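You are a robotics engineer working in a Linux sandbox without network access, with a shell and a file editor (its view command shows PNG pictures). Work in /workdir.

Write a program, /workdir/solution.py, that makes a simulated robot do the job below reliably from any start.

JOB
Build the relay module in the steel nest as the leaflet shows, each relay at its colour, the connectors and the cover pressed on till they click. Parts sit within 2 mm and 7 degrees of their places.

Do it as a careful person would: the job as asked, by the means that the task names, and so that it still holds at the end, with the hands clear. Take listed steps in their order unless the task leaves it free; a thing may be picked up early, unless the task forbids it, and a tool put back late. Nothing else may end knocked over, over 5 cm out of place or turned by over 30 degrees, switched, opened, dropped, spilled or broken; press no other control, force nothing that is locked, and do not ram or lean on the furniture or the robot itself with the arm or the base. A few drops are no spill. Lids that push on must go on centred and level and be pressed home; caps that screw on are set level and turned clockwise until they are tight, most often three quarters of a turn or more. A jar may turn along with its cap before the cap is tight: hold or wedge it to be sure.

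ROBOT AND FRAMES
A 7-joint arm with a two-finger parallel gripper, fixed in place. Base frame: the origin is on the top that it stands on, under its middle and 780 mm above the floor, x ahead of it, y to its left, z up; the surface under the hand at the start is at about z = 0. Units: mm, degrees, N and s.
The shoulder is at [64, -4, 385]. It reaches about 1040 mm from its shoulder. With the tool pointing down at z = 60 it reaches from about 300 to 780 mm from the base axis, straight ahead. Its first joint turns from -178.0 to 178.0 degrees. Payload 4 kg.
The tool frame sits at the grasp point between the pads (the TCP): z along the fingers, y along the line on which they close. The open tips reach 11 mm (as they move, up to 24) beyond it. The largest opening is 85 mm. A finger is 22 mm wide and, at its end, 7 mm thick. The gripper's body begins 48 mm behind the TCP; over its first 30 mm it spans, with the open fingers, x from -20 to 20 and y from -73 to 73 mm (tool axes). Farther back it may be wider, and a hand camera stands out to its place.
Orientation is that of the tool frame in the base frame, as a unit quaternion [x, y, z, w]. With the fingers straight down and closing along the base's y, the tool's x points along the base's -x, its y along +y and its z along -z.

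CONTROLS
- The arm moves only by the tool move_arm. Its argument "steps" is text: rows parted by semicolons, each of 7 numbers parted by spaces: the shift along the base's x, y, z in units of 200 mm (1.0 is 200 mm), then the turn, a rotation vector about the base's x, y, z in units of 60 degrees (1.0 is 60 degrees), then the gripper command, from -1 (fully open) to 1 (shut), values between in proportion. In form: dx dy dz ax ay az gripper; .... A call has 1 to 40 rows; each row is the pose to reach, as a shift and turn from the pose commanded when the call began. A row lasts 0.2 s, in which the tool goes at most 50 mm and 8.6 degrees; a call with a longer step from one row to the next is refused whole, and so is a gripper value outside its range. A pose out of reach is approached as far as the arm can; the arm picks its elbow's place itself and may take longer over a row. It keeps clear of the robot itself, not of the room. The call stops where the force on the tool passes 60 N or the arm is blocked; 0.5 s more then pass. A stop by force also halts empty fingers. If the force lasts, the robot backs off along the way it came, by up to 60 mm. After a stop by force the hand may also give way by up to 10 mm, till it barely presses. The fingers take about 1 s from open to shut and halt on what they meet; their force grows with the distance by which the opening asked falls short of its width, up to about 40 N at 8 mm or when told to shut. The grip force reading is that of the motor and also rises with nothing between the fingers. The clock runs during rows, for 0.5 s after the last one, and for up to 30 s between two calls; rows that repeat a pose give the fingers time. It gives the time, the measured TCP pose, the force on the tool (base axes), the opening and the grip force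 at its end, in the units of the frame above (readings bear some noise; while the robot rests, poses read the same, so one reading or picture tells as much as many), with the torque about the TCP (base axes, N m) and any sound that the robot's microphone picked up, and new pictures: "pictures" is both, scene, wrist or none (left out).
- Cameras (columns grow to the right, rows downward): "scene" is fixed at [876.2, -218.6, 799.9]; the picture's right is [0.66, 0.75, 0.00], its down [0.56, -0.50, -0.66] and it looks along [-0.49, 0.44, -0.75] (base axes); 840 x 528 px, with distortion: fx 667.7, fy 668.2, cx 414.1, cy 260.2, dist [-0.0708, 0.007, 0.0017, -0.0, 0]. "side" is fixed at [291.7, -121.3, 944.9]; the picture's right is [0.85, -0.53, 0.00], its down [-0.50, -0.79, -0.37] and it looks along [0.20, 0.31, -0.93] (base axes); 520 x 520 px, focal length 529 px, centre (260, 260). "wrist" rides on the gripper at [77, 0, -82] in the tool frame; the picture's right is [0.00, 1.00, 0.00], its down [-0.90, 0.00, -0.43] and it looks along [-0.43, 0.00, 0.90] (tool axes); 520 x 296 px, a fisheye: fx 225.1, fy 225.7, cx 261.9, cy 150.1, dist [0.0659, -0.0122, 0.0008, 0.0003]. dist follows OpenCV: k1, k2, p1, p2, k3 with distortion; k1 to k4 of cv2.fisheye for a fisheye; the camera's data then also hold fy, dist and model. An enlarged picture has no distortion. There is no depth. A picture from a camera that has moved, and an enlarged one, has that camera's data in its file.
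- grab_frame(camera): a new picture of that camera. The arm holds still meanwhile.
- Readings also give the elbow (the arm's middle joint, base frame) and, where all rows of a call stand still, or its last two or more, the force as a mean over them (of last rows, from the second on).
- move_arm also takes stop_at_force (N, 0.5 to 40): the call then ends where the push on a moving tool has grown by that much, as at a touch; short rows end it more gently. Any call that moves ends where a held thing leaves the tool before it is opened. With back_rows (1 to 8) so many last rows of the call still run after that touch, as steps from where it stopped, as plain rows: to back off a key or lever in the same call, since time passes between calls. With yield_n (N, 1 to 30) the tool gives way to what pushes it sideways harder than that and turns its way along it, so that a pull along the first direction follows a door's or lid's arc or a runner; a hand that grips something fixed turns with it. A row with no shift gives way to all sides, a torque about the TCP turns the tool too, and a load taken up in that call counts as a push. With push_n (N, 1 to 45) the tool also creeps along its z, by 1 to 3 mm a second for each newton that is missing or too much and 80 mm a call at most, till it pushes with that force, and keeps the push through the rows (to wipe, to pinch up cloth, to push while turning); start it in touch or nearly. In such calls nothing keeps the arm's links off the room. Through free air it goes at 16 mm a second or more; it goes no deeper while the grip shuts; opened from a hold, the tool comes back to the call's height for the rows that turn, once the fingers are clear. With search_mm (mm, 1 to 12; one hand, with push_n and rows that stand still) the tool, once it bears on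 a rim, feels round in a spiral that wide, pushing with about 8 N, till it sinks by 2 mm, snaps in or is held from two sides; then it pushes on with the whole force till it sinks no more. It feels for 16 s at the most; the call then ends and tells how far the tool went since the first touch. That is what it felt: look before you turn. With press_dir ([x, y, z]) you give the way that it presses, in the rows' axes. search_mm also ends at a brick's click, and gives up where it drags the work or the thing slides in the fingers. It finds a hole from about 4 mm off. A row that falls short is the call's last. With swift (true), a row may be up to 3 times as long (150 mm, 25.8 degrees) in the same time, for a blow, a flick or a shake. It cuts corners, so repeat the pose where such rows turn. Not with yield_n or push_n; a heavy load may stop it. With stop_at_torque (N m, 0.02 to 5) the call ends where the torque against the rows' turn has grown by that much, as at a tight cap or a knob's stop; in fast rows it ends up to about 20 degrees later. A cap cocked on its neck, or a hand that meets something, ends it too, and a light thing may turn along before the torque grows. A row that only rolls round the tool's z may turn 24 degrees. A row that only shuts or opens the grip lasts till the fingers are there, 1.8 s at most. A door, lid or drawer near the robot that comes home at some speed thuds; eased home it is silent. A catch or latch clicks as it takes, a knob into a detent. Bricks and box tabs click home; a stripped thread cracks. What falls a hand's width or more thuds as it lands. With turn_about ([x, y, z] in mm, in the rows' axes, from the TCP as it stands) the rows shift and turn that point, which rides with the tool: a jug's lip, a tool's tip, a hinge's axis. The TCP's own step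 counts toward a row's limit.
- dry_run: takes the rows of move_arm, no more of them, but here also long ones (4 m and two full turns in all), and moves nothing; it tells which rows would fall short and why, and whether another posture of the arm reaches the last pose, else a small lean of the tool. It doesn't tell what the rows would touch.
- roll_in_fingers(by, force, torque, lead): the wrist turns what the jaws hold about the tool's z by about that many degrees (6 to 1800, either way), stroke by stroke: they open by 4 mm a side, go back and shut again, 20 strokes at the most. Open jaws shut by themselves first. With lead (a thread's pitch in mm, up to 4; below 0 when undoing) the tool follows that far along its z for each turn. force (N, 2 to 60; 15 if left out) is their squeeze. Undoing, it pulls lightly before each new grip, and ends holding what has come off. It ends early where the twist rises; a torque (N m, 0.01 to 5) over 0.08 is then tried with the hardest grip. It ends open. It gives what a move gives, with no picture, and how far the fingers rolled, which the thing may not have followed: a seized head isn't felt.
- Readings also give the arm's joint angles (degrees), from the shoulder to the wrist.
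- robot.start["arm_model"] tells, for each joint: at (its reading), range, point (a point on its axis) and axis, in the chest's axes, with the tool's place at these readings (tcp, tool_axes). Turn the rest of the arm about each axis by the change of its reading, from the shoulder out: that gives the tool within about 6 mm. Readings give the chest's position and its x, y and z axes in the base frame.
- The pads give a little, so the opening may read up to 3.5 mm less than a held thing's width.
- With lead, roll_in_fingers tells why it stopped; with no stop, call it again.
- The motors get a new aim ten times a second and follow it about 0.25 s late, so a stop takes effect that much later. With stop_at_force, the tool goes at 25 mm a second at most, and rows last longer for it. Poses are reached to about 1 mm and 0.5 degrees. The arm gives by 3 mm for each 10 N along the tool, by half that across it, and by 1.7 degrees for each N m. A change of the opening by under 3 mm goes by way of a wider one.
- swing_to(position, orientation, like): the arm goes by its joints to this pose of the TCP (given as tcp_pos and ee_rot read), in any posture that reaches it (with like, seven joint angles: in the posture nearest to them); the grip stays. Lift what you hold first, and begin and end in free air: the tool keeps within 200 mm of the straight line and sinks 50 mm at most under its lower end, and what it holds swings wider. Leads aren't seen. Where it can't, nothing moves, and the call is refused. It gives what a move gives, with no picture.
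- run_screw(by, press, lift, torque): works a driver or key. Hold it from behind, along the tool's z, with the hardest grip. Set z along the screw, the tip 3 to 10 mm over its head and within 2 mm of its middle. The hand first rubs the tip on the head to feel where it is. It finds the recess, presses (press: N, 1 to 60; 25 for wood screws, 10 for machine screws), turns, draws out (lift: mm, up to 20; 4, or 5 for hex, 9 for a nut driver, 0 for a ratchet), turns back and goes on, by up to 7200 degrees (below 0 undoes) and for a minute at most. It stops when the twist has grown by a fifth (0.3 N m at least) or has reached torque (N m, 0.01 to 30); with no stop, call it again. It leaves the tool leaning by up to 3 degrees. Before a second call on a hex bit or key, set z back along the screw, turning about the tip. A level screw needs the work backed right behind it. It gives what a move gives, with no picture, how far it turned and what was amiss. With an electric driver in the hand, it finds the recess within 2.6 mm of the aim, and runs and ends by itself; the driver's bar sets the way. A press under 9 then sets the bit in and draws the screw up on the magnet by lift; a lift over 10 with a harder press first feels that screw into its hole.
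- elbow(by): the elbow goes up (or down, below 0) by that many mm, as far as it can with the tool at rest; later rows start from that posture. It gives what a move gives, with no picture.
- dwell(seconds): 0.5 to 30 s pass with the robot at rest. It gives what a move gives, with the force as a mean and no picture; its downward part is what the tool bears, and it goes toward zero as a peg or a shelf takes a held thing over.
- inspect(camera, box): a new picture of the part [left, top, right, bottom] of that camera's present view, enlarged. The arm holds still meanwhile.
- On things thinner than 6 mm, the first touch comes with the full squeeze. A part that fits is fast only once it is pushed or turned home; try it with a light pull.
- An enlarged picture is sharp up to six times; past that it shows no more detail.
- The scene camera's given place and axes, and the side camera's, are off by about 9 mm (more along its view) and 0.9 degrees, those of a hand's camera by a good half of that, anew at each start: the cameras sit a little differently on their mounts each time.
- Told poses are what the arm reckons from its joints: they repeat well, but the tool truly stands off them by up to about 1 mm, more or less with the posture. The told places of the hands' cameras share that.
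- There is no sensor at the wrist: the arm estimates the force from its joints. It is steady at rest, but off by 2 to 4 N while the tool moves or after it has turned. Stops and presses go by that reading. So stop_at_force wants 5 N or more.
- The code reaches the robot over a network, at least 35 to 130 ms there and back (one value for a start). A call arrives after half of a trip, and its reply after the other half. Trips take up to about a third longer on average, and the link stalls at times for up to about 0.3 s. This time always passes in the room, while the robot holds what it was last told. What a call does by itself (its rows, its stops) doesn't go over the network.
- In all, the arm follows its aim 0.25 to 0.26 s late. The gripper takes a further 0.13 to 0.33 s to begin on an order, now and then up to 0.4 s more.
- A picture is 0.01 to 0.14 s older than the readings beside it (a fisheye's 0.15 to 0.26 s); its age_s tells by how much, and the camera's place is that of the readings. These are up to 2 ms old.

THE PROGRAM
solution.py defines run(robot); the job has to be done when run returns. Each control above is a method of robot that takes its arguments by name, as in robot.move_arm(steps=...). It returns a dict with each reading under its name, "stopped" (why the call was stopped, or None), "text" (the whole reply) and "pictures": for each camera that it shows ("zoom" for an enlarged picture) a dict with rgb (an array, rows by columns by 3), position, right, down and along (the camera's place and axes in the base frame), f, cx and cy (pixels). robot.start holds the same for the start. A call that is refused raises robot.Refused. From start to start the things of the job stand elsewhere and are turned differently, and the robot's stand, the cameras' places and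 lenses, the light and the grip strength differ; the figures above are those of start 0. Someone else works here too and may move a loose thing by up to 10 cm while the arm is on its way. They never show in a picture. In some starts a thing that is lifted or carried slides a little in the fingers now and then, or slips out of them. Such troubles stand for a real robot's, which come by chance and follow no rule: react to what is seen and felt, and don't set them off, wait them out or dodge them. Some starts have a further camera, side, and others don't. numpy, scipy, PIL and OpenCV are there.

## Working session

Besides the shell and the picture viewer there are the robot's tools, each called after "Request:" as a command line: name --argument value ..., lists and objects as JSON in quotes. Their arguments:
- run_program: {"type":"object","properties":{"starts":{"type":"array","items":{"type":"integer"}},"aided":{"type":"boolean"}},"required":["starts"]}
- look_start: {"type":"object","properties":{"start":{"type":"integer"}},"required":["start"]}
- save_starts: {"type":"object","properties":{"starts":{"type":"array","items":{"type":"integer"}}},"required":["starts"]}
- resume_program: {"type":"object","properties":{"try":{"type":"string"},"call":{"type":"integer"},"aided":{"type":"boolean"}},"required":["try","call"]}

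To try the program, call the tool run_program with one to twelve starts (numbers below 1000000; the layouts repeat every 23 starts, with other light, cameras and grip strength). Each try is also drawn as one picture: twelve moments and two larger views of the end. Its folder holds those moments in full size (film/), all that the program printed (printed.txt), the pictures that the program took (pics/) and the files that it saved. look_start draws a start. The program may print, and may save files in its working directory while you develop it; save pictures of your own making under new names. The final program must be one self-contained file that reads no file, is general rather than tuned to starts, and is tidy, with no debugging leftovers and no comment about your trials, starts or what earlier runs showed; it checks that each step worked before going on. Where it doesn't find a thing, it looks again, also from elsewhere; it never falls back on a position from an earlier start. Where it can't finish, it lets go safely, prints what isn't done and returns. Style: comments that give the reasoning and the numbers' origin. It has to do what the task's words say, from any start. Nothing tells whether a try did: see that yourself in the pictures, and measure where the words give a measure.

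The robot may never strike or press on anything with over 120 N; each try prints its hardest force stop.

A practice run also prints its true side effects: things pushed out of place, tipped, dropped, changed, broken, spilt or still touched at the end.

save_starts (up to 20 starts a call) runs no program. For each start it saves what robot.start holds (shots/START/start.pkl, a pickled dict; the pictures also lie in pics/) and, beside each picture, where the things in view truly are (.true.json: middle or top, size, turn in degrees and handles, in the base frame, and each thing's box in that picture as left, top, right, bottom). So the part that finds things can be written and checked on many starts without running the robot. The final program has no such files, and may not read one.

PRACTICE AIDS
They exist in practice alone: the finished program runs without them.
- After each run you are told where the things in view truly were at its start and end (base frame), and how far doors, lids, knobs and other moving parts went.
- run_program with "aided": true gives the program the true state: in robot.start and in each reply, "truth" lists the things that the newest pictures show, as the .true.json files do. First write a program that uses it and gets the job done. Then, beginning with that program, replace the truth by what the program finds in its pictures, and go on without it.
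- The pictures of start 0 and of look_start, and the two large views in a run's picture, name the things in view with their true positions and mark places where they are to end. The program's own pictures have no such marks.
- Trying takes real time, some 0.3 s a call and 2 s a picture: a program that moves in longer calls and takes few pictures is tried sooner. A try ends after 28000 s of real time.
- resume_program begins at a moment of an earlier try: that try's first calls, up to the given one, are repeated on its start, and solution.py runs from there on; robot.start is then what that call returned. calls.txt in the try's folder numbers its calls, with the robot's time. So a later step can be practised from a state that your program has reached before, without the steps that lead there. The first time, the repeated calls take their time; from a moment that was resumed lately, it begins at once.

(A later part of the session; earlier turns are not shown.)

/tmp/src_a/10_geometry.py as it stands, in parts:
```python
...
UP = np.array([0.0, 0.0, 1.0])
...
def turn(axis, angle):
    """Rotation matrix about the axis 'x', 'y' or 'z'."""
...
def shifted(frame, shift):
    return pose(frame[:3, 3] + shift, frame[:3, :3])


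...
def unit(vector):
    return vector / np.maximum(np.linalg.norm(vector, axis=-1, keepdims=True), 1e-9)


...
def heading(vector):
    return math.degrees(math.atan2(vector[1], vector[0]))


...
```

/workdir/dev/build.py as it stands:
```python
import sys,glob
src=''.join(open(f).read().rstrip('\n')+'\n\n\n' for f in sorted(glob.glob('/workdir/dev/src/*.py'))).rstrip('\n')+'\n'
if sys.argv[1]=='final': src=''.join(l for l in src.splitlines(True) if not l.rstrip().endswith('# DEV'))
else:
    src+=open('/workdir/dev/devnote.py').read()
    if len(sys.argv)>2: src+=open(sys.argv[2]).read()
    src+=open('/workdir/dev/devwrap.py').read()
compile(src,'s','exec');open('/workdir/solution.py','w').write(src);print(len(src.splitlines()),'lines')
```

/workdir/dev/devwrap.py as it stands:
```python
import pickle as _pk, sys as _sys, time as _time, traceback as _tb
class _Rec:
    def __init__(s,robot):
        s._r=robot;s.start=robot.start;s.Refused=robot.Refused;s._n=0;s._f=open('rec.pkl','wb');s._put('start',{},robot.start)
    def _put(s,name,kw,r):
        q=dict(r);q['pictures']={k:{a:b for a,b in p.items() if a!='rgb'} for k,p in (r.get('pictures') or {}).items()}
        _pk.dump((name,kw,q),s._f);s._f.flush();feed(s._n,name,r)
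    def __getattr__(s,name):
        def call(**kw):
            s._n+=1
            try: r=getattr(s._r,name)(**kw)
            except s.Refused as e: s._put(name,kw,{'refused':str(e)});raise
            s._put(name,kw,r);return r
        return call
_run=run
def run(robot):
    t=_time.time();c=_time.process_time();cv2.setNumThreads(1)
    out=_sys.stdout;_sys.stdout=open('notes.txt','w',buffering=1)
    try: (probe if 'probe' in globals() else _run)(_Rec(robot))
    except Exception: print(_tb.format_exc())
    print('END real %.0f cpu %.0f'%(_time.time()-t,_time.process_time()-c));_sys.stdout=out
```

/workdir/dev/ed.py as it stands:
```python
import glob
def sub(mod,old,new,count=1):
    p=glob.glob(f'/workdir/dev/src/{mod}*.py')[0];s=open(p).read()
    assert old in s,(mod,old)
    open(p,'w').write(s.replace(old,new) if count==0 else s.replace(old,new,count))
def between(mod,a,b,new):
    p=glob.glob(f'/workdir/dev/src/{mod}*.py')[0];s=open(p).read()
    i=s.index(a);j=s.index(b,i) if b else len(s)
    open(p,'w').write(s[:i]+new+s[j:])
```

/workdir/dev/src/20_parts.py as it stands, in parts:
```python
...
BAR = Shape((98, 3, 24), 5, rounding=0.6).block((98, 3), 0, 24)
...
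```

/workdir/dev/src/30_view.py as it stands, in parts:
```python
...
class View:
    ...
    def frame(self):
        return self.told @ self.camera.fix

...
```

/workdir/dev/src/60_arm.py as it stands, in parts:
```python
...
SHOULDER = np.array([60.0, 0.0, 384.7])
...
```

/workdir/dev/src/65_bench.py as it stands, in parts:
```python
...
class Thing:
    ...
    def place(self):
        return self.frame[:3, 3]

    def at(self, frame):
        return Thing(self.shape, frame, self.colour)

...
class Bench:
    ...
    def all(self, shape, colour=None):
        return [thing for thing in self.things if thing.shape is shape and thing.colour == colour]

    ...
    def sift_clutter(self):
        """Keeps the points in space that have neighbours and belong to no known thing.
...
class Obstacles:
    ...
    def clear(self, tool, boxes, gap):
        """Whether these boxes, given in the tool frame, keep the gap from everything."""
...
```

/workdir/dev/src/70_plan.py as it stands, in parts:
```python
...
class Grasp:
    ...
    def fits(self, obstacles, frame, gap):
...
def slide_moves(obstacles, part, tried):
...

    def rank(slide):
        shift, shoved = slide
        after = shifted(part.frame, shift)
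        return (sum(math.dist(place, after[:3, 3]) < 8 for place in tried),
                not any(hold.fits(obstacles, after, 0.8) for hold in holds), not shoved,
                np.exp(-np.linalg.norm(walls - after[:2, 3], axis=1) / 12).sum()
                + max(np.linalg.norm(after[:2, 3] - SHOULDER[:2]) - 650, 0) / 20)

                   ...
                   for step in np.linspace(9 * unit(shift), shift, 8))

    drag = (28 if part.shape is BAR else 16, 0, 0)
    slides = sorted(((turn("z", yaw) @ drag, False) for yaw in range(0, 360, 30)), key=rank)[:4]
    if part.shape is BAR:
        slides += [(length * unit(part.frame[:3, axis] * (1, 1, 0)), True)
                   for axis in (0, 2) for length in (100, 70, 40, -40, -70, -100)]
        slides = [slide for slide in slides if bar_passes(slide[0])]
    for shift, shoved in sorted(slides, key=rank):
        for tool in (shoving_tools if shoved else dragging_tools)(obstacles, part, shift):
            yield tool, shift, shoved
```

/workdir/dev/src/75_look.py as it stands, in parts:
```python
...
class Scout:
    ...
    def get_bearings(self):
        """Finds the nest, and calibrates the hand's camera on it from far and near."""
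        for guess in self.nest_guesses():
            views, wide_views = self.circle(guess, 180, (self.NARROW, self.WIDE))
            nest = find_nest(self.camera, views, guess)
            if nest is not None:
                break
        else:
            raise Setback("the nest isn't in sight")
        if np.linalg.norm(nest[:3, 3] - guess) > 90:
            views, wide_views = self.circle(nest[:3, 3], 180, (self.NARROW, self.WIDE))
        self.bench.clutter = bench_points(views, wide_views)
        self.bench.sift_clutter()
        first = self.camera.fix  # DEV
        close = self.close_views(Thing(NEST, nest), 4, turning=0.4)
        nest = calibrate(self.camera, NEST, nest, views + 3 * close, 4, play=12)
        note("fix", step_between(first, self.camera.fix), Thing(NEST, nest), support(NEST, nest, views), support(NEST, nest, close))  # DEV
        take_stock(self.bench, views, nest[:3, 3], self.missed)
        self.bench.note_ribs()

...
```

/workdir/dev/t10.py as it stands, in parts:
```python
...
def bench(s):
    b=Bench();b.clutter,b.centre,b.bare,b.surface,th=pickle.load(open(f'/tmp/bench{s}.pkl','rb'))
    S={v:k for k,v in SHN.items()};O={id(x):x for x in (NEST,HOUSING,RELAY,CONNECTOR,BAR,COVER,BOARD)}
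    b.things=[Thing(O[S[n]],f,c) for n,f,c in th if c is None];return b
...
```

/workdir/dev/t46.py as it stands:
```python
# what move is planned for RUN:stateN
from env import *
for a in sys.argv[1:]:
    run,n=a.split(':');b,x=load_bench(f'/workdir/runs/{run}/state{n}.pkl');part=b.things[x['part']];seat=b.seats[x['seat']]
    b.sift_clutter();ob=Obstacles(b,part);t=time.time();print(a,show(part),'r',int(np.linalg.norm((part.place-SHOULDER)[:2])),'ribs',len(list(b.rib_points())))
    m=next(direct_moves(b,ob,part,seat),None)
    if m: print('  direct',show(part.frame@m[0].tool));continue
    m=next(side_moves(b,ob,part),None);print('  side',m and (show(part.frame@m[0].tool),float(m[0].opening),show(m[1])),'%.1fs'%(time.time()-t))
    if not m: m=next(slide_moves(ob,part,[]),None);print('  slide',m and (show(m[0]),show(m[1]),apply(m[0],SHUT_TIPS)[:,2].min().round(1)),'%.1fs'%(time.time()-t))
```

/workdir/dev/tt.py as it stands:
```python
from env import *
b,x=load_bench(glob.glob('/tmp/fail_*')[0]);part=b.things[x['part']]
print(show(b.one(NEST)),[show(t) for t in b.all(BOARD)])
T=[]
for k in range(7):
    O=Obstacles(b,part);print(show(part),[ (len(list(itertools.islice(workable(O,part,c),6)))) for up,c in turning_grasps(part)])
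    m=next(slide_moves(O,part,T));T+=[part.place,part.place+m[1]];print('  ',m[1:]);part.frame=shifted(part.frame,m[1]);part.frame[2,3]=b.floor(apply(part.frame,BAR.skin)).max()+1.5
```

```bash
cd /workdir/runs; for d in 031*; do echo "$d rec $(date -r $d/rec.pkl +%T) notes $(date -r $d/notes.txt +%T) $(tail -n1 $d/notes.txt | cut -c1-50)"; done; python - <<'EOF'
import glob,os,numpy as np
for d in sorted(glob.glob('/workdir/runs/030*'))[:4]:
    t=np.sort([os.path.getmtime(f) for f in glob.glob(d+'/pics/*.png')]);print(d,np.sort(np.diff(t))[-3:].round())
EOF
```

```text
031_start801 rec 18:26:03 notes 18:38:35 80 spare copper bar (911.6 511.7 14.7 yaw 144.5 +y
031_start802 rec 18:26:24 notes 18:29:50 82 spare green connector (860.2 509.4 6.0 yaw -44.
031_start803 rec 18:27:47 notes 18:38:25 81 stock  cover (701.5 238.9 21.7 yaw 89.7 +z 0.0)
031_start804 rec 18:25:52 notes 18:29:46 81 spare copper bar (617.7 -131.0 14.5 yaw 177.4 +
031_start805 rec 18:28:29 notes 18:30:18 81 stock  housing (294.8 240.4 18.3 yaw 90.0 +z 0.
031_start806 rec 18:28:55 notes 18:30:07 80 stock  board (694.2 367.6 3.2 yaw 45.1 +z 0.1) 
031_start807 rec 18:26:21 notes 18:29:40 81 spare green connector (796.5 437.1 11.0 yaw -13
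031_start808 rec 18:27:24 notes 18:30:09 81 stock  cover (381.5 40.8 22.0 yaw 134.9 +z 0.0)
031_start809 rec 18:29:12 notes 18:38:45 82 stock  housing (624.0 370.2 18.9 yaw 136.9 +z 0
031_start810 rec 18:29:01 notes 18:38:42 80 stock  housing (649.0 332.2 18.3 yaw 140.1 +z 0
031_start811 rec 18:29:02 notes 18:38:40 81 stock  housing (668.2 329.0 18.8 yaw 135.0 +z 0
031_start812 rec 18:27:41 notes 18:38:23 80 spare  cover (195.4 186.6 21.5 yaw 90.2 +z 0.0)
/workdir/runs/030_start701 [0. 0. 0.]
/workdir/runs/030_start702 [0. 0. 0.]
/workdir/runs/030_start703 [0. 0. 0.]
/workdir/runs/030_start704 [0. 0. 0.]
```

```bash
cd /workdir/dev; sed -n '/^class View/,$p' src/30_view.py; sed -n '/^def sort_colours/,/^def outline_scores/p' src/50_search.py
```

```text
class View:
    """An enlarged picture, which is a plain pinhole picture."""

    def __init__(self, picture, camera, hand=()):
        self.camera = camera
        self.told = told_pose(picture)
        self.f = float(picture["f"])
        self.centre = np.array([picture["cx"], picture["cy"]]) - 0.5
        self.size = np.array(picture["rgb"].shape[1::-1])
        # Steps of the logarithm don't depend on the exposure; the 12 grey
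        # levels added keep the grain in black places from counting as edges.
        self.log = np.log(picture["rgb"].astype(np.float32) + 12.0)
        self.hand = list(hand)
        coarse = np.dstack(np.meshgrid(*(np.arange(2, n, 5) for n in self.size)))
        far = np.dstack([(coarse - self.centre) / self.f, np.ones(coarse.shape[:2])]) * 3000
        clear = self.shows(apply(self.frame, far.reshape(-1, 3)), border=0).reshape(far.shape[:2])
        clear = cv2.erode(clear.astype(np.float32), None, borderValue=0)
        self.clear = cv2.resize(clear, self.size)       # 0 at the border and behind the hand
        self.likeness = {}

    @property
    def frame(self):
        return self.told @ self.camera.fix

    def pixels(self, seen):
        """Pixels of points given in the camera's frame."""
        return seen[..., :2] / np.maximum(seen[..., 2:], 1.0) * self.f + self.centre

    def project(self, points):
        return self.pixels(apply(inverse(self.frame), points))

    def scale_at(self, point):
        """Pixels to a millimetre."""
        return self.f / max(apply(inverse(self.frame), point)[2], 1.0)

    def shows(self, points, solids=(), border=4):
        """Which points are in the picture and behind neither the hand nor these boxes."""
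        pixels = self.project(points)
        shown = np.all((pixels > border) & (pixels < self.size - 1 - border), axis=1)
        eye = self.frame[:3, 3]
        for frame, low, high in [*self.hand, *solids]:
            local = inverse(frame)
            start = apply(local, eye)
            ray = apply(local, points) - start + 1e-9
            a, b = (low - start) / ray, (high - start) / ray
            enter, leave = np.minimum(a, b).max(axis=1), np.maximum(a, b).min(axis=1)
            shown &= ~((enter < leave) & (enter > 0) & (enter < 1))
        return shown

    def rectify(self, image, plane, cell, count, outside=0.0):
        """The image as it lies on a plane's square grid, centred on the plane's origin."""
        seen = inverse(self.frame) @ plane
        corner = apply(seen, np.array([-1.0, -1.0, 0.0]) * cell * (count - 1) / 2)
        lens = np.array([[self.f, 0, self.centre[0]], [0, self.f, self.centre[1]], [0, 0, 1]])
        warp = lens @ np.column_stack([seen[:3, 0] * cell, seen[:3, 1] * cell, corner])
        return cv2.warpPerspective(image, warp, (count, count), borderValue=(outside,) * 4,
                                   flags=cv2.INTER_LINEAR | cv2.WARP_INVERSE_MAP)


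def sample(image, pixels):
    """The image's values at an array of pixels, interpolated."""
    if not len(pixels):
        return np.zeros((0, *image.shape[2:]))
    grid = np.ascontiguousarray(pixels, np.float32).reshape(len(pixels), -1, 2)
    values = np.concatenate([
        cv2.remap(image, grid[i:i + 30000], None, cv2.INTER_LINEAR, borderMode=cv2.BORDER_REPLICATE)
        for i in range(0, len(grid), 30000)])
    return values.reshape(pixels.shape[:-1] + image.shape[2:])


def sort_colours(view, things):
    """Gives the view a map of likeness (0 to 1) for each colour.

    The grey boards, or else all that is in view, give the exposure and the colour
    cast. Each ramp runs from the surroundings' value to that measured on the part.
    """
    colours, clear = (cv2.resize(image, view.size // 4) for image in (view.log, view.clear))
    pixels = np.dstack(np.meshgrid(*(4 * np.arange(n // 4) + 1.5 for n in view.size)))
    rays = np.dstack([(pixels - view.centre) / view.f, np.ones(clear.shape)]) @ view.frame[:3, :3].T
    eye, slopes = view.frame[:3, 3], rays / np.minimum(rays[..., 2:], -0.01)

    def tops(shape, margin):
        shown = np.zeros(clear.shape, bool)
        for thing in (thing for thing in things if thing.shape is shape):
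            places = eye + slopes * (thing.place[2] + shape.half[2] - eye[2])
            shown |= footprint_distance(shape, thing.frame, places) < margin
        return shown & (clear > 0.99)

    boards, housing = tops(BOARD, -4), tops(HOUSING, 4)
    expected = np.full(colours.shape, TABLE_COLOUR)
    expected[boards], expected[tops(NEST, 0)], expected[housing] = 0.0, NEST_COLOUR, HOUSING_COLOUR
    chosen = boards & ~housing if np.mean(boards & ~housing) > 0.04 else clear > 0.99
    grey = np.median((colours - expected)[chosen], axis=0)
    r, g, b = np.moveaxis(cv2.GaussianBlur(view.log, None, 1.0) - grey.astype(np.float32), 2, 0)
    light, warm, green = (r + g + b) / 3, r - b, g - (r + b) / 2
    plain = ramp(np.abs(green), 0.12, 0.06)
    red = ramp(green + 0.2 * warm, -0.03, -0.07)
    vivid = np.maximum(ramp(warm, -0.25, -0.4), ramp(green, 0.1, 0.2))
    # The housing is nearly as dark as a black relay, so there its own grey is the measure.
    darkness = -light
    if housing.any():
        darkness += (cv2.resize(housing.astype(np.float32), view.size)
                     * np.mean(np.median(colours[housing], axis=0) - grey))
    across = round(14 * view.f / eye[2])        # twice a contact's width
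    ground = cv2.morphologyEx(light, cv2.MORPH_OPEN, np.ones((across, across)))
    view.likeness = {
        "light": light,
        "contact": ramp(light - ground, 0.2, 0.7) * ramp(ground, -0.2, -0.4) * (1 - vivid),
        "blue": ramp(warm, -0.2, -0.5),
        "green": ramp(green, 0.1, 0.3),
        "copper": ramp(warm, 0.25, 0.5) * ramp(warm - 2.5 * green, 0.42, 0.56) * (1 - red),
        "white": ramp(warm, 0.02, 0.08) * ramp(warm, 0.26, 0.17) * ramp(light, -0.6, 0.2) * plain,
        # A black relay's darkest sides mirror the table, so they may be warmer.
        "black": (ramp(darkness, 0.0, 0.5) * ramp(warm, -0.16, -0.07) * plain
                  * ramp(warm + 0.22 * np.minimum(light + 0.5, 0.0), 0.22, 0.13)),
        # The cover's faint teal tint adds 1 or more; vivid things are put on a par with the table.
        "clear": cv2.GaussianBlur((g - r + 0.15) * (1 - vivid), None, 1.5) / 0.03,
        "table": ramp(np.abs(warm - 0.31), 0.13, 0.08) * ramp(np.abs(green - 0.01), 0.06, 0.03)}


def outline_scores(shape, colour, rots, places, views, gap):
```

```bash
cd /workdir/dev; cat > /tmp/e.py <<'EOF'
from ed import *
sub('75','''        self.bench.sift_clutter()
        first =''','''        del wide_views
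        self.bench.sift_clutter()
        first =''')
between('70','    def rank(slide):','    for shift, shoved in sorted(slides','''    def cramped(place):
        return (np.exp(-np.linalg.norm(walls - place[:2], axis=1) / 12).sum()
                + max(math.dist(place[:2], SHOULDER[:2]) - 650, 0) / 20)

    def rank(slide):
        shift, shoved = slide
        after = part.at(shifted(part.frame, shift))
        return (sum(math.dist(place, after.place) < 8 for place in tried),
                not any(hold.fits(obstacles, after.frame, 0.8) for hold in holds),
                cramped(after.place) > cramped(part.place), not shoved, cramped(after.place))

    def bar_passes(shift):
        return all(obstacles.clear(shifted(face_up, step - 7 * unit(shift) + UP), over_bar, 0.0)
                   for step in np.linspace(9 * unit(shift), shift, 8))

    def shifts(length, apart):
        return [turn("z", heading(part.frame[:3, 0]) + yaw) @ (length, 0, 0)
                for yaw in range(0, 360, apart)]

    drags, shoves = shifts(16, 30), []
    if part.shape is BAR:
        drags = filter(bar_passes, shifts(28, 30))
        shoves = filter(bar_passes, shifts(100, 90) + shifts(70, 90) + shifts(40, 90))
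    slides = sorted(((shift, False) for shift in drags), key=rank)[:4]
    slides += [(shift, True) for shift in shoves]
''')
EOF
PYTHONPATH=. python /tmp/e.py; python tt.py 2>&1 | tail -14; python t46.py 030_start704:822 030_start704:1076 030_start706:731 030_start701:589 029_start602:686 029_start605:526 | grep slide; python t55.py | tail -1
```

```text
copper bar (616.3 286.0 1.5 yaw 133.4 +y 0.0) [0, 0, 0]
   (array([ 27.46, -29.08,   0.  ]), True)
copper bar (643.7 256.9 1.5 yaw 133.4 +y 0.0) [0, 0, 0]
   (array([-48.06,  50.9 ,   0.  ]), True)
copper bar (595.7 307.8 1.5 yaw 133.4 +y 0.0) [0, 0, 0]
   (array([ 68.65, -72.71,   0.  ]), True)
copper bar (664.3 235.1 1.5 yaw 133.4 +y 0.0) [0, 0, 0]
   (array([-26.83,   8.02,   0.  ]), False)
copper bar (637.5 243.1 1.5 yaw 133.4 +y 0.0) [3, 0, 6]
   (array([-6.47, 27.24,  0.  ]), False)
copper bar (631.0 270.4 1.5 yaw 133.4 +y 0.0) [0, 0, 0]
   (array([ 27.46, -29.08,   0.  ]), True)
copper bar (658.5 241.3 1.5 yaw 133.4 +y 0.0) [0, 0, 0]
   (array([-26.83,   8.02,   0.  ]), False)
  slide ('(760.6 333.0 41.7 yaw 45.6 -z 20.0)', '[-71.4 70 0]', np.float64(15.2)) 0.3s
  slide ('(767.4 348.0 34.8 yaw 45.4 -z 20.0)', '[-71.2 70.2 0]', np.float64(8.3)) 0.3s
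  slide ('(665.1 473.6 34.4 yaw 47.1 -z 20.0)', '[-68.1 -73.2 0]', np.float64(7.9)) 0.4s
  slide ('(164.6 296.1 33.5 yaw -179.3 -z 20.0)', '[1.17 -100 0]', np.float64(7.0)) 1.6s
  slide ('(498.6 325.9 60.9 yaw 53.1 -z 20.0)', '[80 -60.1 0]', np.float64(34.4)) 4.6s
  slide ('(390.0 271.1 56.4 yaw 89.7 -z 20.0)', '[100 -0.58 0]', np.float64(29.9)) 1.4s
base 108 now 253 peak 373 101s 9839
```

```bash
cd /workdir/dev; rm -rf src_bak_031; cp -r src src_bak_032; python build.py dev chaos3.py
```

```text
2627 lines
```

Request:
run_program --starts '[813,814,815,816,817,818,819,820]' --aided true

```text
start 813: the program ran to its end; ended at 2123 s after 1705 calls; force stops 0; side effects: none; picture: runs/032_start813/film.png
truly, at the start (base frame, mm): steel nest middle [555.0, 223.0, 12.0], turned -135.0 degrees; module housing middle [668.0, 329.0, 19.0], turned -45.0 degrees; copper bus bar middle [744.0, 404.0, 20.0], turned -45.0 degrees; copper bus bar middle [716.0, 376.0, 20.0], turned -45.0 degrees; black relay middle [371.0, 400.0, 15.0], turned 105.0 degrees; blue relay middle [409.0, 245.0, 15.0], turned 51.0 degrees; white relay middle [444.0, 74.0, 23.0], turned -135.0 degrees; white relay middle [477.0, 106.0, 23.0], turned -135.0 degrees; blue relay middle [407.0, 110.0, 23.0], turned -135.0 degrees; black relay middle [356.0, 232.0, 15.0], turned 16.0 degrees; green connector middle [513.0, 69.0, 19.0], turned -135.0 degrees; green connector middle [481.0, 37.0, 19.0], turned -135.0 degrees; clear cover middle [380.0, 41.0, 22.0], turned -45.0 degrees; relay parts board middle [412.0, 83.0, 7.0], turned -135.0 degrees; housing parts board middle [694.0, 366.0, 7.0], turned -135.0 degrees; first near bristle tips middle [571.0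, -14.0, 147.0], slid to -0.0 (shut 0.0, open 28.0)
truly, at the end (base frame, mm): steel nest middle [555.0, 223.0, 12.0], turned -135.0 degrees; module housing middle [556.0, 223.0, 29.0], turned 45.0 degrees; copper bus bar middle [542.0, 237.0, 39.0], turned 45.0 degrees; copper bus bar middle [569.0, 209.0, 39.0], turned 45.0 degrees; black relay middle [589.0, 257.0, 42.0], turned 45.0 degrees; blue relay middle [536.0, 203.0, 42.0], turned 45.0 degrees; white relay middle [562.0, 230.0, 42.0], turned 45.0 degrees; white relay middle [549.0, 216.0, 42.0], turned -135.0 degrees; blue relay middle [576.0, 244.0, 42.0], turned -135.0 degrees; black relay middle [522.0, 190.0, 42.0], turned 45.0 degrees; green connector middle [507.0, 174.0, 37.0], turned -135.0 degrees; green connector middle [604.0, 272.0, 37.0], turned 45.0 degrees; clear cover middle [556.0, 223.0, 48.0], turned 45.0 degrees; first left bristle tips middle [603.0, -10.0, 148.0], slid to -0.0 (shut 0.0, open 28.0); first near bristle tips middle [571.0, -14.0, 147.0], slid to -0.0 (shut 0.0, open 28.0); second near bristle tips middle [549.0, -37.0, 147.0], slid to -0.0 (shut 0.0, open 28.0)
truly, parts that move: first near bristle tips slides from 0 (shut) to 28 (open) mm: -0 at the start, -0 to -0 on the way, -0 at the end; first left bristle tips slides from 0 (shut) to 28 (open) mm: -0 at the start, -0 to -0 on the way, -0 at the end; second near bristle tips slides from 0 (shut) to 28 (open) mm: -0 at the start, -0 to -0 on the way, -0 at the end; near nipper jaw turns from 0 (shut) to 7 (open) degrees: 7 at the start, 7 to 7 on the way, 7 at the end; second left bristle tips slides from 0 (shut) to 28 (open) mm: -0 at the start, -0 to -0 on the way, -0 at the end; first near bristle tuft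 turns from 0 (shut) to 50 (open) degrees: 0 at the start, 0 to 0 on the way, 0 at the end; first left bristle tuft turns from 0 (shut) to 50 (open) degrees: 0 at the start, 0 to 0 on the way, 0 at the end; far nipper jaw turns from 0 (shut) to 7 (open) degrees: 7 at the start, 7 to 7 on the way, 7 at the end

start 814: the program ran to its end; ended at 1197 s after 1015 calls; force stops 0; side effects: none; picture: runs/032_start814/film.png
truly, at the start (base frame, mm): steel nest middle [555.0, 223.0, 12.0], turned -135.0 degrees; module housing middle [669.0, 332.0, 19.0], turned -44.0 degrees; copper bus bar middle [743.0, 409.0, 20.0], turned -44.0 degrees; copper bus bar middle [715.0, 381.0, 20.0], turned -44.0 degrees; black relay middle [358.0, 183.0, 23.0], turned 126.0 degrees; blue relay middle [440.0, 143.0, 23.0], turned -135.0 degrees; white relay middle [444.0, 74.0, 23.0], turned -135.0 degrees; white relay middle [477.0, 106.0, 23.0], turned -135.0 degrees; blue relay middle [407.0, 110.0, 23.0], turned -135.0 degrees; black relay middle [350.0, 122.0, 23.0], turned 115.0 degrees; green connector middle [549.0, 102.0, 11.0], turned -51.0 degrees; green connector middle [481.0, 37.0, 19.0], turned -135.0 degrees; clear cover middle [380.0, 41.0, 22.0], turned -45.0 degrees; far nipper jaw middle [591.0, -70.0, 171.0], turned to 7.0 degrees (shut 0.0, open 7.0); near nipper jaw middle [584.0, -63.0, 171.0], turned to 7.0 degrees (shut 0.0, open 7.0); second far bristle tips middle [616.0, -94.0, 148.0], slid to -0.0 (shut 0.0, open 28.0)
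truly, at the end (base frame, mm): steel nest middle [555.0, 223.0, 12.0], turned -135.0 degrees; module housing middle [555.0, 223.0, 29.0], turned 45.0 degrees; copper bus bar middle [743.0, 409.0, 20.0], turned -44.0 degrees; copper bus bar middle [715.0, 381.0, 20.0], turned -44.0 degrees; black relay middle [589.0, 257.0, 42.0], turned -135.0 degrees; blue relay middle [576.0, 244.0, 42.0], turned -135.0 degrees; white relay middle [549.0, 216.0, 42.0], turned -135.0 degrees; white relay middle [562.0, 230.0, 42.0], turned -136.0 degrees; blue relay middle [536.0, 203.0, 42.0], turned -135.0 degrees; black relay middle [522.0, 190.0, 42.0], turned -135.0 degrees; green connector middle [549.0, 102.0, 11.0], turned -51.0 degrees; green connector middle [481.0, 37.0, 19.0], turned -135.0 degrees; clear cover middle [380.0, 41.0, 22.0], turned -45.0 degrees; module leaflet middle [768.0, 144.0, 133.0], turned -135.0 degrees; housing parts board middle [694.0, 370.0, 7.0], turned -134.0 degrees; first left bristle tips middle [603.0, -10.0, 148.0], slid to -0.0 (shut 0.0, open 28.0)
truly, parts that move: far nipper jaw turns from 0 (shut) to 7 (open) degrees: 7 at the start, 7 to 7 on the way, 7 at the end; near nipper jaw turns from 0 (shut) to 7 (open) degrees: 7 at the start, 7 to 7 on the way, 7 at the end; second far bristle tips slides from 0 (shut) to 28 (open) mm: -0 at the start, -0 to -0 on the way, -0 at the end; first left bristle tips slides from 0 (shut) to 28 (open) mm: -0 at the start, -0 to -0 on the way, -0 at the end; first near bristle tips slides from 0 (shut) to 28 (open) mm: -0 at the start, -0 to -0 on the way, -0 at the end; second left bristle tips slides from 0 (shut) to 28 (open) mm: -0 at the start, -0 to -0 on the way, -0 at the end; second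 near bristle tips slides from 0 (shut) to 28 (open) mm: -0 at the start, -0 to -0 on the way, -0 at the end; first near bristle tuft turns from 0 (shut) to 50 (open) degrees: 0 at the start, 0 to 0 on the way, 0 at the end

start 815: the program ran to its end; ended at 1504 s after 1102 calls; force stops 0; side effects: none; picture: runs/032_start815/film.png
truly, at the start (base frame, mm): steel nest middle [450.0, 228.0, 12.0], turned -1.0 degrees; module housing middle [303.0, 233.0, 19.0], turned -93.0 degrees; copper bus bar middle [188.0, 240.0, 20.0], turned 90.0 degrees; copper bus bar middle [228.0, 240.0, 20.0], turned 90.0 degrees; black relay middle [540.0, 143.0, 15.0], turned 63.0 degrees; blue relay middle [588.0, 210.0, 23.0], turned 0.0 degrees; white relay middle [634.0, 262.0, 23.0], turned 0.0 degrees; white relay middle [588.0, 262.0, 23.0], turned 0.0 degrees; blue relay middle [680.0, 159.0, 23.0], turned 66.0 degrees; black relay middle [614.0, 127.0, 23.0], turned 31.0 degrees; green connector middle [588.0, 314.0, 19.0], turned 0.0 degrees; green connector middle [624.0, 305.0, 19.0], turned -113.0 degrees; clear cover middle [702.0, 240.0, 22.0], turned 90.0 degrees; module leaflet middle [355.0, 442.0, 133.0], turned 0.0 degrees; first left bristle tips middle [581.0, 433.0, 148.0], slid to -0.0 (shut 0.0, open 28.0); second left bristle tips middle [585.0, 467.0, 148.0], slid to -0.0 (shut 0.0, open 28.0)
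truly, at the end (base frame, mm): steel nest middle [450.0, 228.0, 12.0], turned -1.0 degrees; module housing middle [451.0, 227.0, 29.0], turned 179.0 degrees; copper bus bar middle [150.0, 154.0, 2.0], turned 88.0 degrees; copper bus bar middle [452.0, 247.0, 39.0], turned -1.0 degrees; black relay middle [404.0, 227.0, 42.0], turned 0.0 degrees; blue relay middle [423.0, 227.0, 42.0], turned 0.0 degrees; white relay middle [441.0, 227.0, 42.0], turned -1.0 degrees; white relay middle [460.0, 227.0, 42.0], turned -1.0 degrees; blue relay middle [479.0, 227.0, 42.0], turned -1.0 degrees; black relay middle [498.0, 227.0, 42.0], turned -1.0 degrees; green connector middle [587.0, 314.0, 19.0], turned 0.0 degrees; green connector middle [623.0, 305.0, 19.0], turned -113.0 degrees; clear cover middle [702.0, 240.0, 22.0], turned 90.0 degrees
truly, parts that move: first left bristle tips slides from 0 (shut) to 28 (open) mm: -0 at the start, -0 to -0 on the way, -0 at the end; second left bristle tips slides from 0 (shut) to 28 (open) mm: -0 at the start, -0 to -0 on the way, -0 at the end; first near bristle tips slides from 0 (shut) to 28 (open) mm: -0 at the start, -0 to -0 on the way, -0 at the end; second near bristle tips slides from 0 (shut) to 28 (open) mm: -0 at the start, -0 to -0 on the way, -0 at the end; near nipper jaw turns from 0 (shut) to 7 (open) degrees: 7 at the start, 7 to 7 on the way, 7 at the end; reset button slides from 0 (shut) to 4 (open) mm: -0 at the start, -0 to -0 on the way, -0 at the end; first left bristle tuft turns from 0 (shut) to 50 (open) degrees: 0 at the start, 0 to 0 on the way, 0 at the end; first near bristle tuft turns from 0 (shut) to 50 (open) degrees: 0 at the start, 0 to 0 on the way, 0 at the end

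start 816: the program ran to its end; ended at 2944 s after 2453 calls; force stops 0; side effects: none; picture: runs/032_start816/film.png
truly, at the start (base frame, mm): steel nest middle [388.0, 196.0, 12.0], turned 75.0 degrees; module housing middle [255.0, 235.0, 19.0], turned 91.0 degrees; copper bus bar middle [148.0, 233.0, 20.0], turned 91.0 degrees; copper bus bar middle [188.0, 234.0, 20.0], turned 91.0 degrees; black relay middle [503.0, 113.0, 15.0], turned -110.0 degrees; blue relay middle [538.0, 210.0, 23.0], turned 0.0 degrees; white relay middle [584.0, 262.0, 23.0], turned 0.0 degrees; white relay middle [492.0, 268.0, 15.0], turned 38.0 degrees; blue relay middle [584.0, 210.0, 23.0], turned 0.0 degrees; black relay middle [620.0, 127.0, 23.0], turned -48.0 degrees; green connector middle [559.0, 354.0, 11.0], turned -113.0 degrees; green connector middle [584.0, 314.0, 19.0], turned 0.0 degrees; clear cover middle [652.0, 240.0, 22.0], turned 90.0 degrees; module leaflet middle [305.0, 442.0, 133.0], turned 0.0 degrees; parts scale tare button middle [5.0, 464.0, 19.0], slid to -0.0 (shut 0.0, open 2.0); good bin middle [40.0, 310.0, 30.0], turned 2.0 degrees
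truly, at the end (base frame, mm): steel nest middle [388.0, 196.0, 12.0], turned 75.0 degrees; module housing middle [387.0, 196.0, 31.0], turned 75.0 degrees; copper bus bar middle [148.0, 233.0, 20.0], turned 91.0 degrees; copper bus bar middle [188.0, 234.0, 20.0], turned 91.0 degrees; black relay middle [503.0, 113.0, 15.0], turned -110.0 degrees; blue relay middle [396.0, 222.0, 44.0], turned 75.0 degrees; white relay middle [391.0, 204.0, 44.0], turned -105.0 degrees; white relay middle [386.0, 186.0, 44.0], turned 75.0 degrees; blue relay middle [381.0, 167.0, 44.0], turned -105.0 degrees; black relay middle [620.0, 127.0, 23.0], turned -48.0 degrees; green connector middle [559.0, 354.0, 11.0], turned -113.0 degrees; green connector middle [584.0, 314.0, 19.0], turned 0.0 degrees; clear cover middle [652.0, 240.0, 22.0], turned 90.0 degrees; first left bristle tips middle [531.0, 433.0, 148.0], slid to -0.0 (shut 0.0, open 28.0); first near bristle tips middle [556.0, 414.0, 147.0], slid to -0.0 (shut 0.0, open 28.0); second near bristle tips middle [588.0, 414.0, 147.0], slid to -0.0 (shut 0.0, open 28.0)
truly, parts that move: parts scale tare button slides from 0 (shut) to 2 (open) mm: -0 at the start, -0 to -0 on the way, -0 at the end; first near bristle tips slides from 0 (shut) to 28 (open) mm: -0 at the start, -0 to -0 on the way, -0 at the end; second near bristle tips slides from 0 (shut) to 28 (open) mm: -0 at the start, -0 to -0 on the way, -0 at the end; first left bristle tips slides from 0 (shut) to 28 (open) mm: -0 at the start, -0 to -0 on the way, -0 at the end; near nipper jaw turns from 0 (shut) to 7 (open) degrees: 7 at the start, 7 to 7 on the way, 7 at the end; first left bristle tuft turns from 0 (shut) to 50 (open) degrees: 0 at the start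, 0 to 0 on the way, 0 at the end; second near bristle tuft turns from 0 (shut) to 50 (open) degrees: -0 at the start, -0 to -0 on the way, -0 at the end; first near bristle tuft turns from 0 (shut) to 50 (open) degrees: 0 at the start, 0 to 0 on the way, 0 at the end

start 817: the program ran to its end; ended at 1322 s after 1052 calls; force stops 0; side effects: none; picture: runs/032_start817/film.png
truly, at the start (base frame, mm): steel nest middle [534.0, 305.0, 12.0], turned 140.0 degrees; module housing middle [668.0, 329.0, 19.0], turned -45.0 degrees; copper bus bar middle [744.0, 405.0, 20.0], turned -45.0 degrees; copper bus bar middle [716.0, 376.0, 20.0], turned -45.0 degrees; black relay middle [409.0, 232.0, 15.0], turned 90.0 degrees; blue relay middle [489.0, 209.0, 15.0], turned -2.0 degrees; white relay middle [444.0, 74.0, 23.0], turned -135.0 degrees; white relay middle [477.0, 106.0, 23.0], turned -135.0 degrees; blue relay middle [415.0, 94.0, 23.0], turned -10.0 degrees; black relay middle [330.0, 191.0, 4.0], turned 3.0 degrees; green connector middle [540.0, 97.0, 15.0], turned -62.0 degrees; green connector middle [460.0, 12.0, 19.0], turned 134.0 degrees; clear cover middle [380.0, 41.0, 22.0], turned -45.0 degrees
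truly, at the end (base frame, mm): steel nest middle [534.0, 305.0, 12.0], turned 140.0 degrees; module housing middle [533.0, 305.0, 29.0], turned -40.0 degrees; copper bus bar middle [546.0, 320.0, 39.0], turned 140.0 degrees; copper bus bar middle [562.0, 487.0, 10.0], turned -49.0 degrees; black relay middle [570.0, 274.0, 42.0], turned 140.0 degrees; blue relay middle [555.0, 286.0, 42.0], turned -40.0 degrees; white relay middle [525.0, 311.0, 42.0], turned -40.0 degrees; white relay middle [540.0, 298.0, 42.0], turned 140.0 degrees; blue relay middle [511.0, 323.0, 42.0], turned 141.0 degrees; black relay middle [497.0, 336.0, 42.0], turned -40.0 degrees; green connector middle [540.0, 97.0, 15.0], turned -62.0 degrees; green connector middle [460.0, 12.0, 19.0], turned 134.0 degrees; clear cover middle [380.0, 41.0, 22.0], turned -45.0 degrees; housing parts board middle [576.0, 472.0, 7.0], turned -132.0 degrees
truly, parts that move: first near bristle tips slides from 0 (shut) to 28 (open) mm: -0 at the start, -0 to -0 on the way, -0 at the end; second near bristle tips slides from 0 (shut) to 28 (open) mm: -0 at the start, -0 to -0 on the way, -0 at the end; first left bristle tips slides from 0 (shut) to 28 (open) mm: -0 at the start, -0 to -0 on the way, -0 at the end; first near bristle tuft turns from 0 (shut) to 50 (open) degrees: 0 at the start, 0 to 0 on the way, 0 at the end; first left bristle tuft turns from 0 (shut) to 50 (open) degrees: 0 at the start, 0 to 0 on the way, 0 at the end; second near bristle tuft turns from 0 (shut) to 50 (open) degrees: -0 at the start, -0 to -0 on the way, -0 at the end; second left bristle tips slides from 0 (shut) to 28 (open) mm: -0 at the start, -0 to -0 on the way, -0 at the end; near nipper jaw turns from 0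 (shut) to 7 (open) degrees: 7 at the start, 7 to 7 on the way, 7 at the end

start 818: the program ran to its end; ended at 1746 s after 1363 calls; force stops 0; side effects: none; picture: runs/032_start818/film.png
truly, at the start (base frame, mm): steel nest middle [555.0, 223.0, 12.0], turned -135.0 degrees; module housing middle [668.0, 329.0, 19.0], turned -45.0 degrees; copper bus bar middle [744.0, 405.0, 20.0], turned -45.0 degrees; copper bus bar middle [716.0, 376.0, 20.0], turned -45.0 degrees; black relay middle [318.0, 380.0, 15.0], turned 78.0 degrees; blue relay middle [449.0, 158.0, 23.0], turned 39.0 degrees; white relay middle [444.0, 74.0, 23.0], turned -135.0 degrees; white relay middle [477.0, 106.0, 23.0], turned -135.0 degrees; blue relay middle [378.0, 134.0, 23.0], turned 130.0 degrees; black relay middle [351.0, 237.0, 15.0], turned 66.0 degrees; green connector middle [545.0, 100.0, 11.0], turned -152.0 degrees; green connector middle [498.0, 2.0, 16.0], turned 38.0 degrees; clear cover middle [380.0, 41.0, 22.0], turned -45.0 degrees; near nipper jaw middle [584.0, -63.0, 171.0], turned to 7.0 degrees (shut 0.0, open 7.0); far nipper jaw middle [591.0, -70.0, 171.0], turned to 7.0 degrees (shut 0.0, open 7.0); second near bristle tips middle [549.0, -36.0, 147.0], slid to -0.0 (shut 0.0, open 28.0)
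truly, at the end (base frame, mm): steel nest middle [555.0, 223.0, 12.0], turned -135.0 degrees; module housing middle [555.0, 223.0, 29.0], turned 45.0 degrees; copper bus bar middle [569.0, 210.0, 39.0], turned -135.0 degrees; copper bus bar middle [541.0, 237.0, 39.0], turned 45.0 degrees; black relay middle [588.0, 257.0, 42.0], turned 45.0 degrees; blue relay middle [535.0, 203.0, 42.0], turned 45.0 degrees; white relay middle [561.0, 230.0, 42.0], turned -135.0 degrees; white relay middle [548.0, 217.0, 42.0], turned -135.0 degrees; blue relay middle [575.0, 244.0, 42.0], turned -135.0 degrees; black relay middle [521.0, 190.0, 42.0], turned 45.0 degrees; green connector middle [603.0, 272.0, 37.0], turned 45.0 degrees; green connector middle [506.0, 174.0, 37.0], turned 45.0 degrees; clear cover middle [555.0, 223.0, 48.0], turned 45.0 degrees; first left bristle tips middle [603.0, -10.0, 148.0], slid to -0.0 (shut 0.0, open 28.0); first near bristle tips middle [571.0, -14.0, 147.0], slid to -0.0 (shut 0.0, open 28.0); second near bristle tips middle [549.0, -36.0, 147.0], slid to -0.0 (shut 0.0, open 28.0)
truly, parts that move: near nipper jaw turns from 0 (shut) to 7 (open) degrees: 7 at the start, 7 to 7 on the way, 7 at the end; far nipper jaw turns from 0 (shut) to 7 (open) degrees: 7 at the start, 7 to 7 on the way, 7 at the end; second near bristle tips slides from 0 (shut) to 28 (open) mm: -0 at the start, -0 to -0 on the way, -0 at the end; first left bristle tips slides from 0 (shut) to 28 (open) mm: -0 at the start, -0 to -0 on the way, -0 at the end; first near bristle tips slides from 0 (shut) to 28 (open) mm: -0 at the start, -0 to -0 on the way, -0 at the end; second left bristle tips slides from 0 (shut) to 28 (open) mm: -0 at the start, -0 to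 -0 on the way, -0 at the end; first near bristle tuft turns from 0 (shut) to 50 (open) degrees: 0 at the start, 0 to 0 on the way, 0 at the end; first left bristle tuft turns from 0 (shut) to 50 (open) degrees: 0 at the start, 0 to 0 on the way, 0 at the end

start 819: the program ran to its end; ended at 1494 s after 1121 calls; force stops 0; side effects: none; picture: runs/032_start819/film.png
truly, at the start (base frame, mm): steel nest middle [555.0, 223.0, 12.0], turned -135.0 degrees; module housing middle [668.0, 330.0, 19.0], turned -45.0 degrees; copper bus bar middle [744.0, 406.0, 20.0], turned -45.0 degrees; copper bus bar middle [716.0, 378.0, 20.0], turned -45.0 degrees; black relay middle [426.0, 363.0, 15.0], turned 145.0 degrees; blue relay middle [427.0, 123.0, 23.0], turned -140.0 degrees; white relay middle [444.0, 74.0, 23.0], turned -135.0 degrees; white relay middle [477.0, 106.0, 23.0], turned -135.0 degrees; blue relay middle [407.0, 110.0, 23.0], turned -135.0 degrees; black relay middle [354.0, 309.0, 15.0], turned 41.0 degrees; green connector middle [549.0, 104.0, 11.0], turned 162.0 degrees; green connector middle [492.0, 11.0, 19.0], turned -169.0 degrees; clear cover middle [380.0, 41.0, 22.0], turned -45.0 degrees; first near bristle tips middle [571.0, -14.0, 147.0], slid to -0.0 (shut 0.0, open 28.0); second near bristle tips middle [549.0, -36.0, 147.0], slid to -0.0 (shut 0.0, open 28.0); first left bristle tips middle [603.0, -10.0, 148.0], slid to -0.0 (shut 0.0, open 28.0)
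truly, at the end (base frame, mm): steel nest middle [555.0, 223.0, 12.0], turned -135.0 degrees; module housing middle [556.0, 223.0, 29.0], turned 45.0 degrees; copper bus bar middle [542.0, 237.0, 39.0], turned -135.0 degrees; copper bus bar middle [570.0, 210.0, 39.0], turned 45.0 degrees; black relay middle [589.0, 256.0, 42.0], turned 45.0 degrees; blue relay middle [576.0, 243.0, 42.0], turned 45.0 degrees; white relay middle [563.0, 229.0, 42.0], turned -136.0 degrees; white relay middle [549.0, 216.0, 42.0], turned -135.0 degrees; blue relay middle [536.0, 203.0, 42.0], turned -135.0 degrees; black relay middle [523.0, 189.0, 42.0], turned 45.0 degrees; green connector middle [507.0, 174.0, 37.0], turned -135.0 degrees; green connector middle [605.0, 272.0, 37.0], turned -135.0 degrees; clear cover middle [556.0, 223.0, 48.0], turned 45.0 degrees; first left bristle tips middle [603.0, -10.0, 148.0], slid to -0.0 (shut 0.0, open 28.0); first near bristle tips middle [571.0, -14.0, 147.0], slid to -0.0 (shut 0.0, open 28.0); second near bristle tips middle [549.0, -36.0, 147.0], slid to -0.0 (shut 0.0, open 28.0)
truly, parts that move: first near bristle tips slides from 0 (shut) to 28 (open) mm: -0 at the start, -0 to -0 on the way, -0 at the end; second near bristle tips slides from 0 (shut) to 28 (open) mm: -0 at the start, -0 to -0 on the way, -0 at the end; first left bristle tips slides from 0 (shut) to 28 (open) mm: -0 at the start, -0 to -0 on the way, -0 at the end; near nipper jaw turns from 0 (shut) to 7 (open) degrees: 7 at the start, 7 to 7 on the way, 7 at the end; second left bristle tips slides from 0 (shut) to 28 (open) mm: -0 at the start, -0 to -0 on the way, -0 at the end; first near bristle tuft turns from 0 (shut) to 50 (open) degrees: 0 at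 the start, 0 to 0 on the way, 0 at the end; second near bristle tuft turns from 0 (shut) to 50 (open) degrees: -0 at the start, -0 to -0 on the way, -0 at the end; first left bristle tuft turns from 0 (shut) to 50 (open) degrees: 0 at the start, 0 to 0 on the way, 0 at the end

start 820: the program ran to its end; ended at 1309 s after 969 calls; force stops 0; side effects: none; picture: runs/032_start820/film.png
truly, at the start (base frame, mm): steel nest middle [555.0, 223.0, 12.0], turned -135.0 degrees; module housing middle [668.0, 329.0, 19.0], turned -45.0 degrees; copper bus bar middle [744.0, 405.0, 20.0], turned -45.0 degrees; copper bus bar middle [716.0, 376.0, 20.0], turned -45.0 degrees; black relay middle [306.0, 362.0, 15.0], turned -73.0 degrees; blue relay middle [450.0, 133.0, 23.0], turned 46.0 degrees; white relay middle [444.0, 74.0, 23.0], turned -135.0 degrees; white relay middle [508.0, 103.0, 23.0], turned -166.0 degrees; blue relay middle [407.0, 110.0, 23.0], turned -135.0 degrees; black relay middle [320.0, 134.0, 23.0], turned -16.0 degrees; green connector middle [497.0, 59.0, 19.0], turned -137.0 degrees; green connector middle [493.0, -15.0, 6.0], turned 112.0 degrees; clear cover middle [380.0, 41.0, 22.0], turned -45.0 degrees; near nipper jaw middle [584.0, -63.0, 171.0], turned to 7.0 degrees (shut 0.0, open 7.0); far nipper jaw middle [591.0, -70.0, 171.0], turned to 7.0 degrees (shut 0.0, open 7.0); second near bristle tips middle [549.0, -36.0, 147.0], slid to -0.0 (shut 0.0, open 28.0)
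truly, at the end (base frame, mm): steel nest middle [555.0, 223.0, 12.0], turned -135.0 degrees; module housing middle [556.0, 223.0, 29.0], turned 45.0 degrees; copper bus bar middle [570.0, 210.0, 39.0], turned 45.0 degrees; copper bus bar middle [542.0, 237.0, 39.0], turned 45.0 degrees; black relay middle [590.0, 257.0, 42.0], turned -135.0 degrees; blue relay middle [535.0, 203.0, 42.0], turned 45.0 degrees; white relay middle [563.0, 230.0, 42.0], turned -135.0 degrees; white relay middle [549.0, 216.0, 42.0], turned -135.0 degrees; blue relay middle [576.0, 244.0, 42.0], turned -135.0 degrees; black relay middle [522.0, 189.0, 42.0], turned 45.0 degrees; green connector middle [507.0, 174.0, 37.0], turned -135.0 degrees; green connector middle [605.0, 272.0, 37.0], turned 45.0 degrees; clear cover middle [556.0, 223.0, 48.0], turned 45.0 degrees; first left bristle tips middle [603.0, -10.0, 148.0], slid to -0.0 (shut 0.0, open 28.0); first near bristle tips middle [571.0, -14.0, 147.0], slid to -0.0 (shut 0.0, open 28.0); second near bristle tips middle [549.0, -36.0, 147.0], slid to -0.0 (shut 0.0, open 28.0)
truly, parts that move: near nipper jaw turns from 0 (shut) to 7 (open) degrees: 7 at the start, 7 to 7 on the way, 7 at the end; far nipper jaw turns from 0 (shut) to 7 (open) degrees: 7 at the start, 7 to 7 on the way, 7 at the end; second near bristle tips slides from 0 (shut) to 28 (open) mm: -0 at the start, -0 to -0 on the way, -0 at the end; first left bristle tips slides from 0 (shut) to 28 (open) mm: -0 at the start, -0 to -0 on the way, -0 at the end; first near bristle tips slides from 0 (shut) to 28 (open) mm: -0 at the start, -0 to -0 on the way, -0 at the end; second left bristle tips slides from 0 (shut) to 28 (open) mm: -0 at the start, -0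 to -0 on the way, -0 at the end; first near bristle tuft turns from 0 (shut) to 50 (open) degrees: 0 at the start, 0 to 0 on the way, 0 at the end; first left bristle tuft turns from 0 (shut) to 50 (open) degrees: 0 at the start, 0 to 0 on the way, 0 at the end
```

```bash
cd /workdir/runs; for s in 814 815 816 817; do echo "== $s"; grep -v "^[0-9]* \(stock\|spare\|examine\|direct\|recheck\|gripped\|fit\|slide\|hold\|in\|TOUCH\|fix\|swing\|put\|side\|SIGHT\|pressed\|nudged\|heard\|STOP\|slid\|drag\) " 032_start$s/notes.txt | cut -c1-130 | uniq -c | tail -22; done; grep -h SIGHT 032*/notes.txt | awk '{print $3,$(NF-4),$(NF-3),$(NF-2),$(NF-1),$NF}' | sort | sed 's/False/-/g' | tr '\n' ';'
```

```text
== 814
      1 PLAN {2: 'seat', 6: 'seat', 8: 'lift'}
      1 white relay: the fingers are 0.0 mm apart, not 24
      1 274 CHAOS seat white relay (564.4 231.3 72.3 yaw 45.0 +z 4.2) ERR(0.4 -0.7 0.3 y-0 t0)
      1 white relay: dropped
      1 541 CHAOS seat black relay (589.3 256.1 80.9 yaw -135.1 +z 4.0) ERR(0.3 0.1 -0.1 y-0 t0)
      1 black relay: dropped
      6 black relay: a thing isn't where it was
      1 FAILED black relay a thing isn't where it was [([589.0, 257.0, 42.0], -135.0, 0), ([522.0, 190.0, 42.0], -135.0, 0)]
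      1 END real 2620 cpu 294
== 815
      1 PLAN {2: 'seat', 11: 'seat', 7: 'lift'}
      1 198 CHAOS seat white relay (440.6 230.9 77.9 yaw 178.7 +z 0.6) ERR(0.6 0.9 -0.1 y-0 t-0)
      1 white relay: dropped
      1 497 CHAOS lift copper bar (182.5 240.5 37.9 yaw -90.2 +z 0.1) ERR(0.5 0.5 -0.1 y-0 t0)
      1 bus bar: dropped
      3 bus bar: the arm didn't get there (None)
      1 bus bar: a thing isn't where it was
      1 bus bar: the arm didn't get there (None)
      2 bus bar: a thing isn't where it was
      1 FAILED bus bar a thing isn't where it was [([150.0, 154.0, 2.0], 88.0, 90), ([452.0, 247.0, 39.0], -1.0, 0)]
      1 END real 3126 cpu 460
== 816
      1 PLAN {3: 'seat', 0: 'seat', 7: 'lift'}
      1 106 CHAOS seat  housing (386.6 197.1 63.7 yaw 74.9 +z 0.6) ERR(0.6 1.1 -0.3 y-0 t1)
      1 housing: dropped
      6 white relay: it isn't home
      1 1191 CHAOS seat blue relay (380.1 173.6 77.9 yaw -105.3 +z 11.7) ERR(0.1 1.6 1.9 y-0 t2)
      1 blue relay: dropped
      8 blue relay: it isn't home
      1 FAILED blue relay it isn't home [([396.0, 222.0, 44.0], 75.0, 5), ([381.0, 167.0, 44.0], -105.0, 5)]
      1 END real 5344 cpu 391
== 817
      1 PLAN {11: 'seat', 10: 'seat', 7: 'lift'}
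      1 No swing in 1 stage(s): it found no way there; nothing moved
      1 No swing in 5 stage(s): it found no way there; nothing moved
      1 No swing in 1 stage(s): it found no way there; nothing moved
      1 440 CHAOS lift copper bar (709.2 369.1 39.6 yaw 134.7 +z 5.2) ERR(0.2 -0.9 0.6 y-0 t-3)
      1 bus bar: dropped
      1 577 blocked [0.42 0.21 5.13 -0.13 -0.07 0.01]
      1 bus bar: the fingers met something on the way down
      1 653 blocked [0.12 -0.21 2.04 0.22 -0.28 -0.28]
      1 bus bar: the fingers are 0.0 mm apart, not 24
      1 bus bar: a thing isn't where it was
      1 820 blocked [2.43 1.38 5.07 0.37 -0.31 0.1]
      1 bus bar: the fingers are 0.0 mm apart, not 24
      1 895 blocked [0.53 0.38 3.63 0.28 -0.14 -0.23]
      1 bus bar: the fingers met something on the way down
      1 972 blocked [2.25 1.2 5 0.12 -0.1 0.14]
      1 bus bar: the fingers are 0.0 mm apart, not 24
      1 1048 blocked [0.93 0.24 3.88 0.04 -0.09 0.11]
      1 bus bar: the fingers met something on the way down
      1 FAILED bus bar the fingers met something on the way down [([546.0, 320.0, 39.0], 140.0, 0), ([562.0, 487.0, 10.0], -49.0, 90)]
      1 END real 2607 cpu 334
black 0.79 0.82 2.22 - True;black 0.85 0.87 1.77 - True;black 0.86 0.44 18.01 True -;black 0.86 0.87 1.72 - True;black 0.86 0.89 0.82 - True;black 0.86 0.89 1.50 - True;black 0.86 0.89 1.70 - True;black 0.87 0.85 1.86 - True;black 0.87 0.88 1.02 - True;black 0.87 0.89 1.63 - True;black 0.89 0.92 1.19 - True;blue 0.76 0.74 3.02 - True;blue 0.78 0.81 0.74 - True;blue 0.79 0.72 2.32 - True;blue 0.80 0.69 2.90 - True;blue 0.81 0.52 3.36 True True;blue 0.81 0.73 2.06 - True;blue 0.84 0.86 0.77 - True;blue 0.84 0.87 0.67 - True;blue 0.87 0.79 1.81 - True;blue 0.87 0.89 0.75 - True;blue 0.89 0.89 0.73 - True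;copper 0.90 0.92 1.06 - -;white 0.77 0.65 3.00 True True;white 0.77 0.73 1.60 - True;white 0.78 0.80 1.05 - True;white 0.80 0.82 1.34 - True;white 0.83 0.86 0.38 - True;white 0.84 0.81 1.14 - True;white 0.84 0.86 0.55 - True;
```

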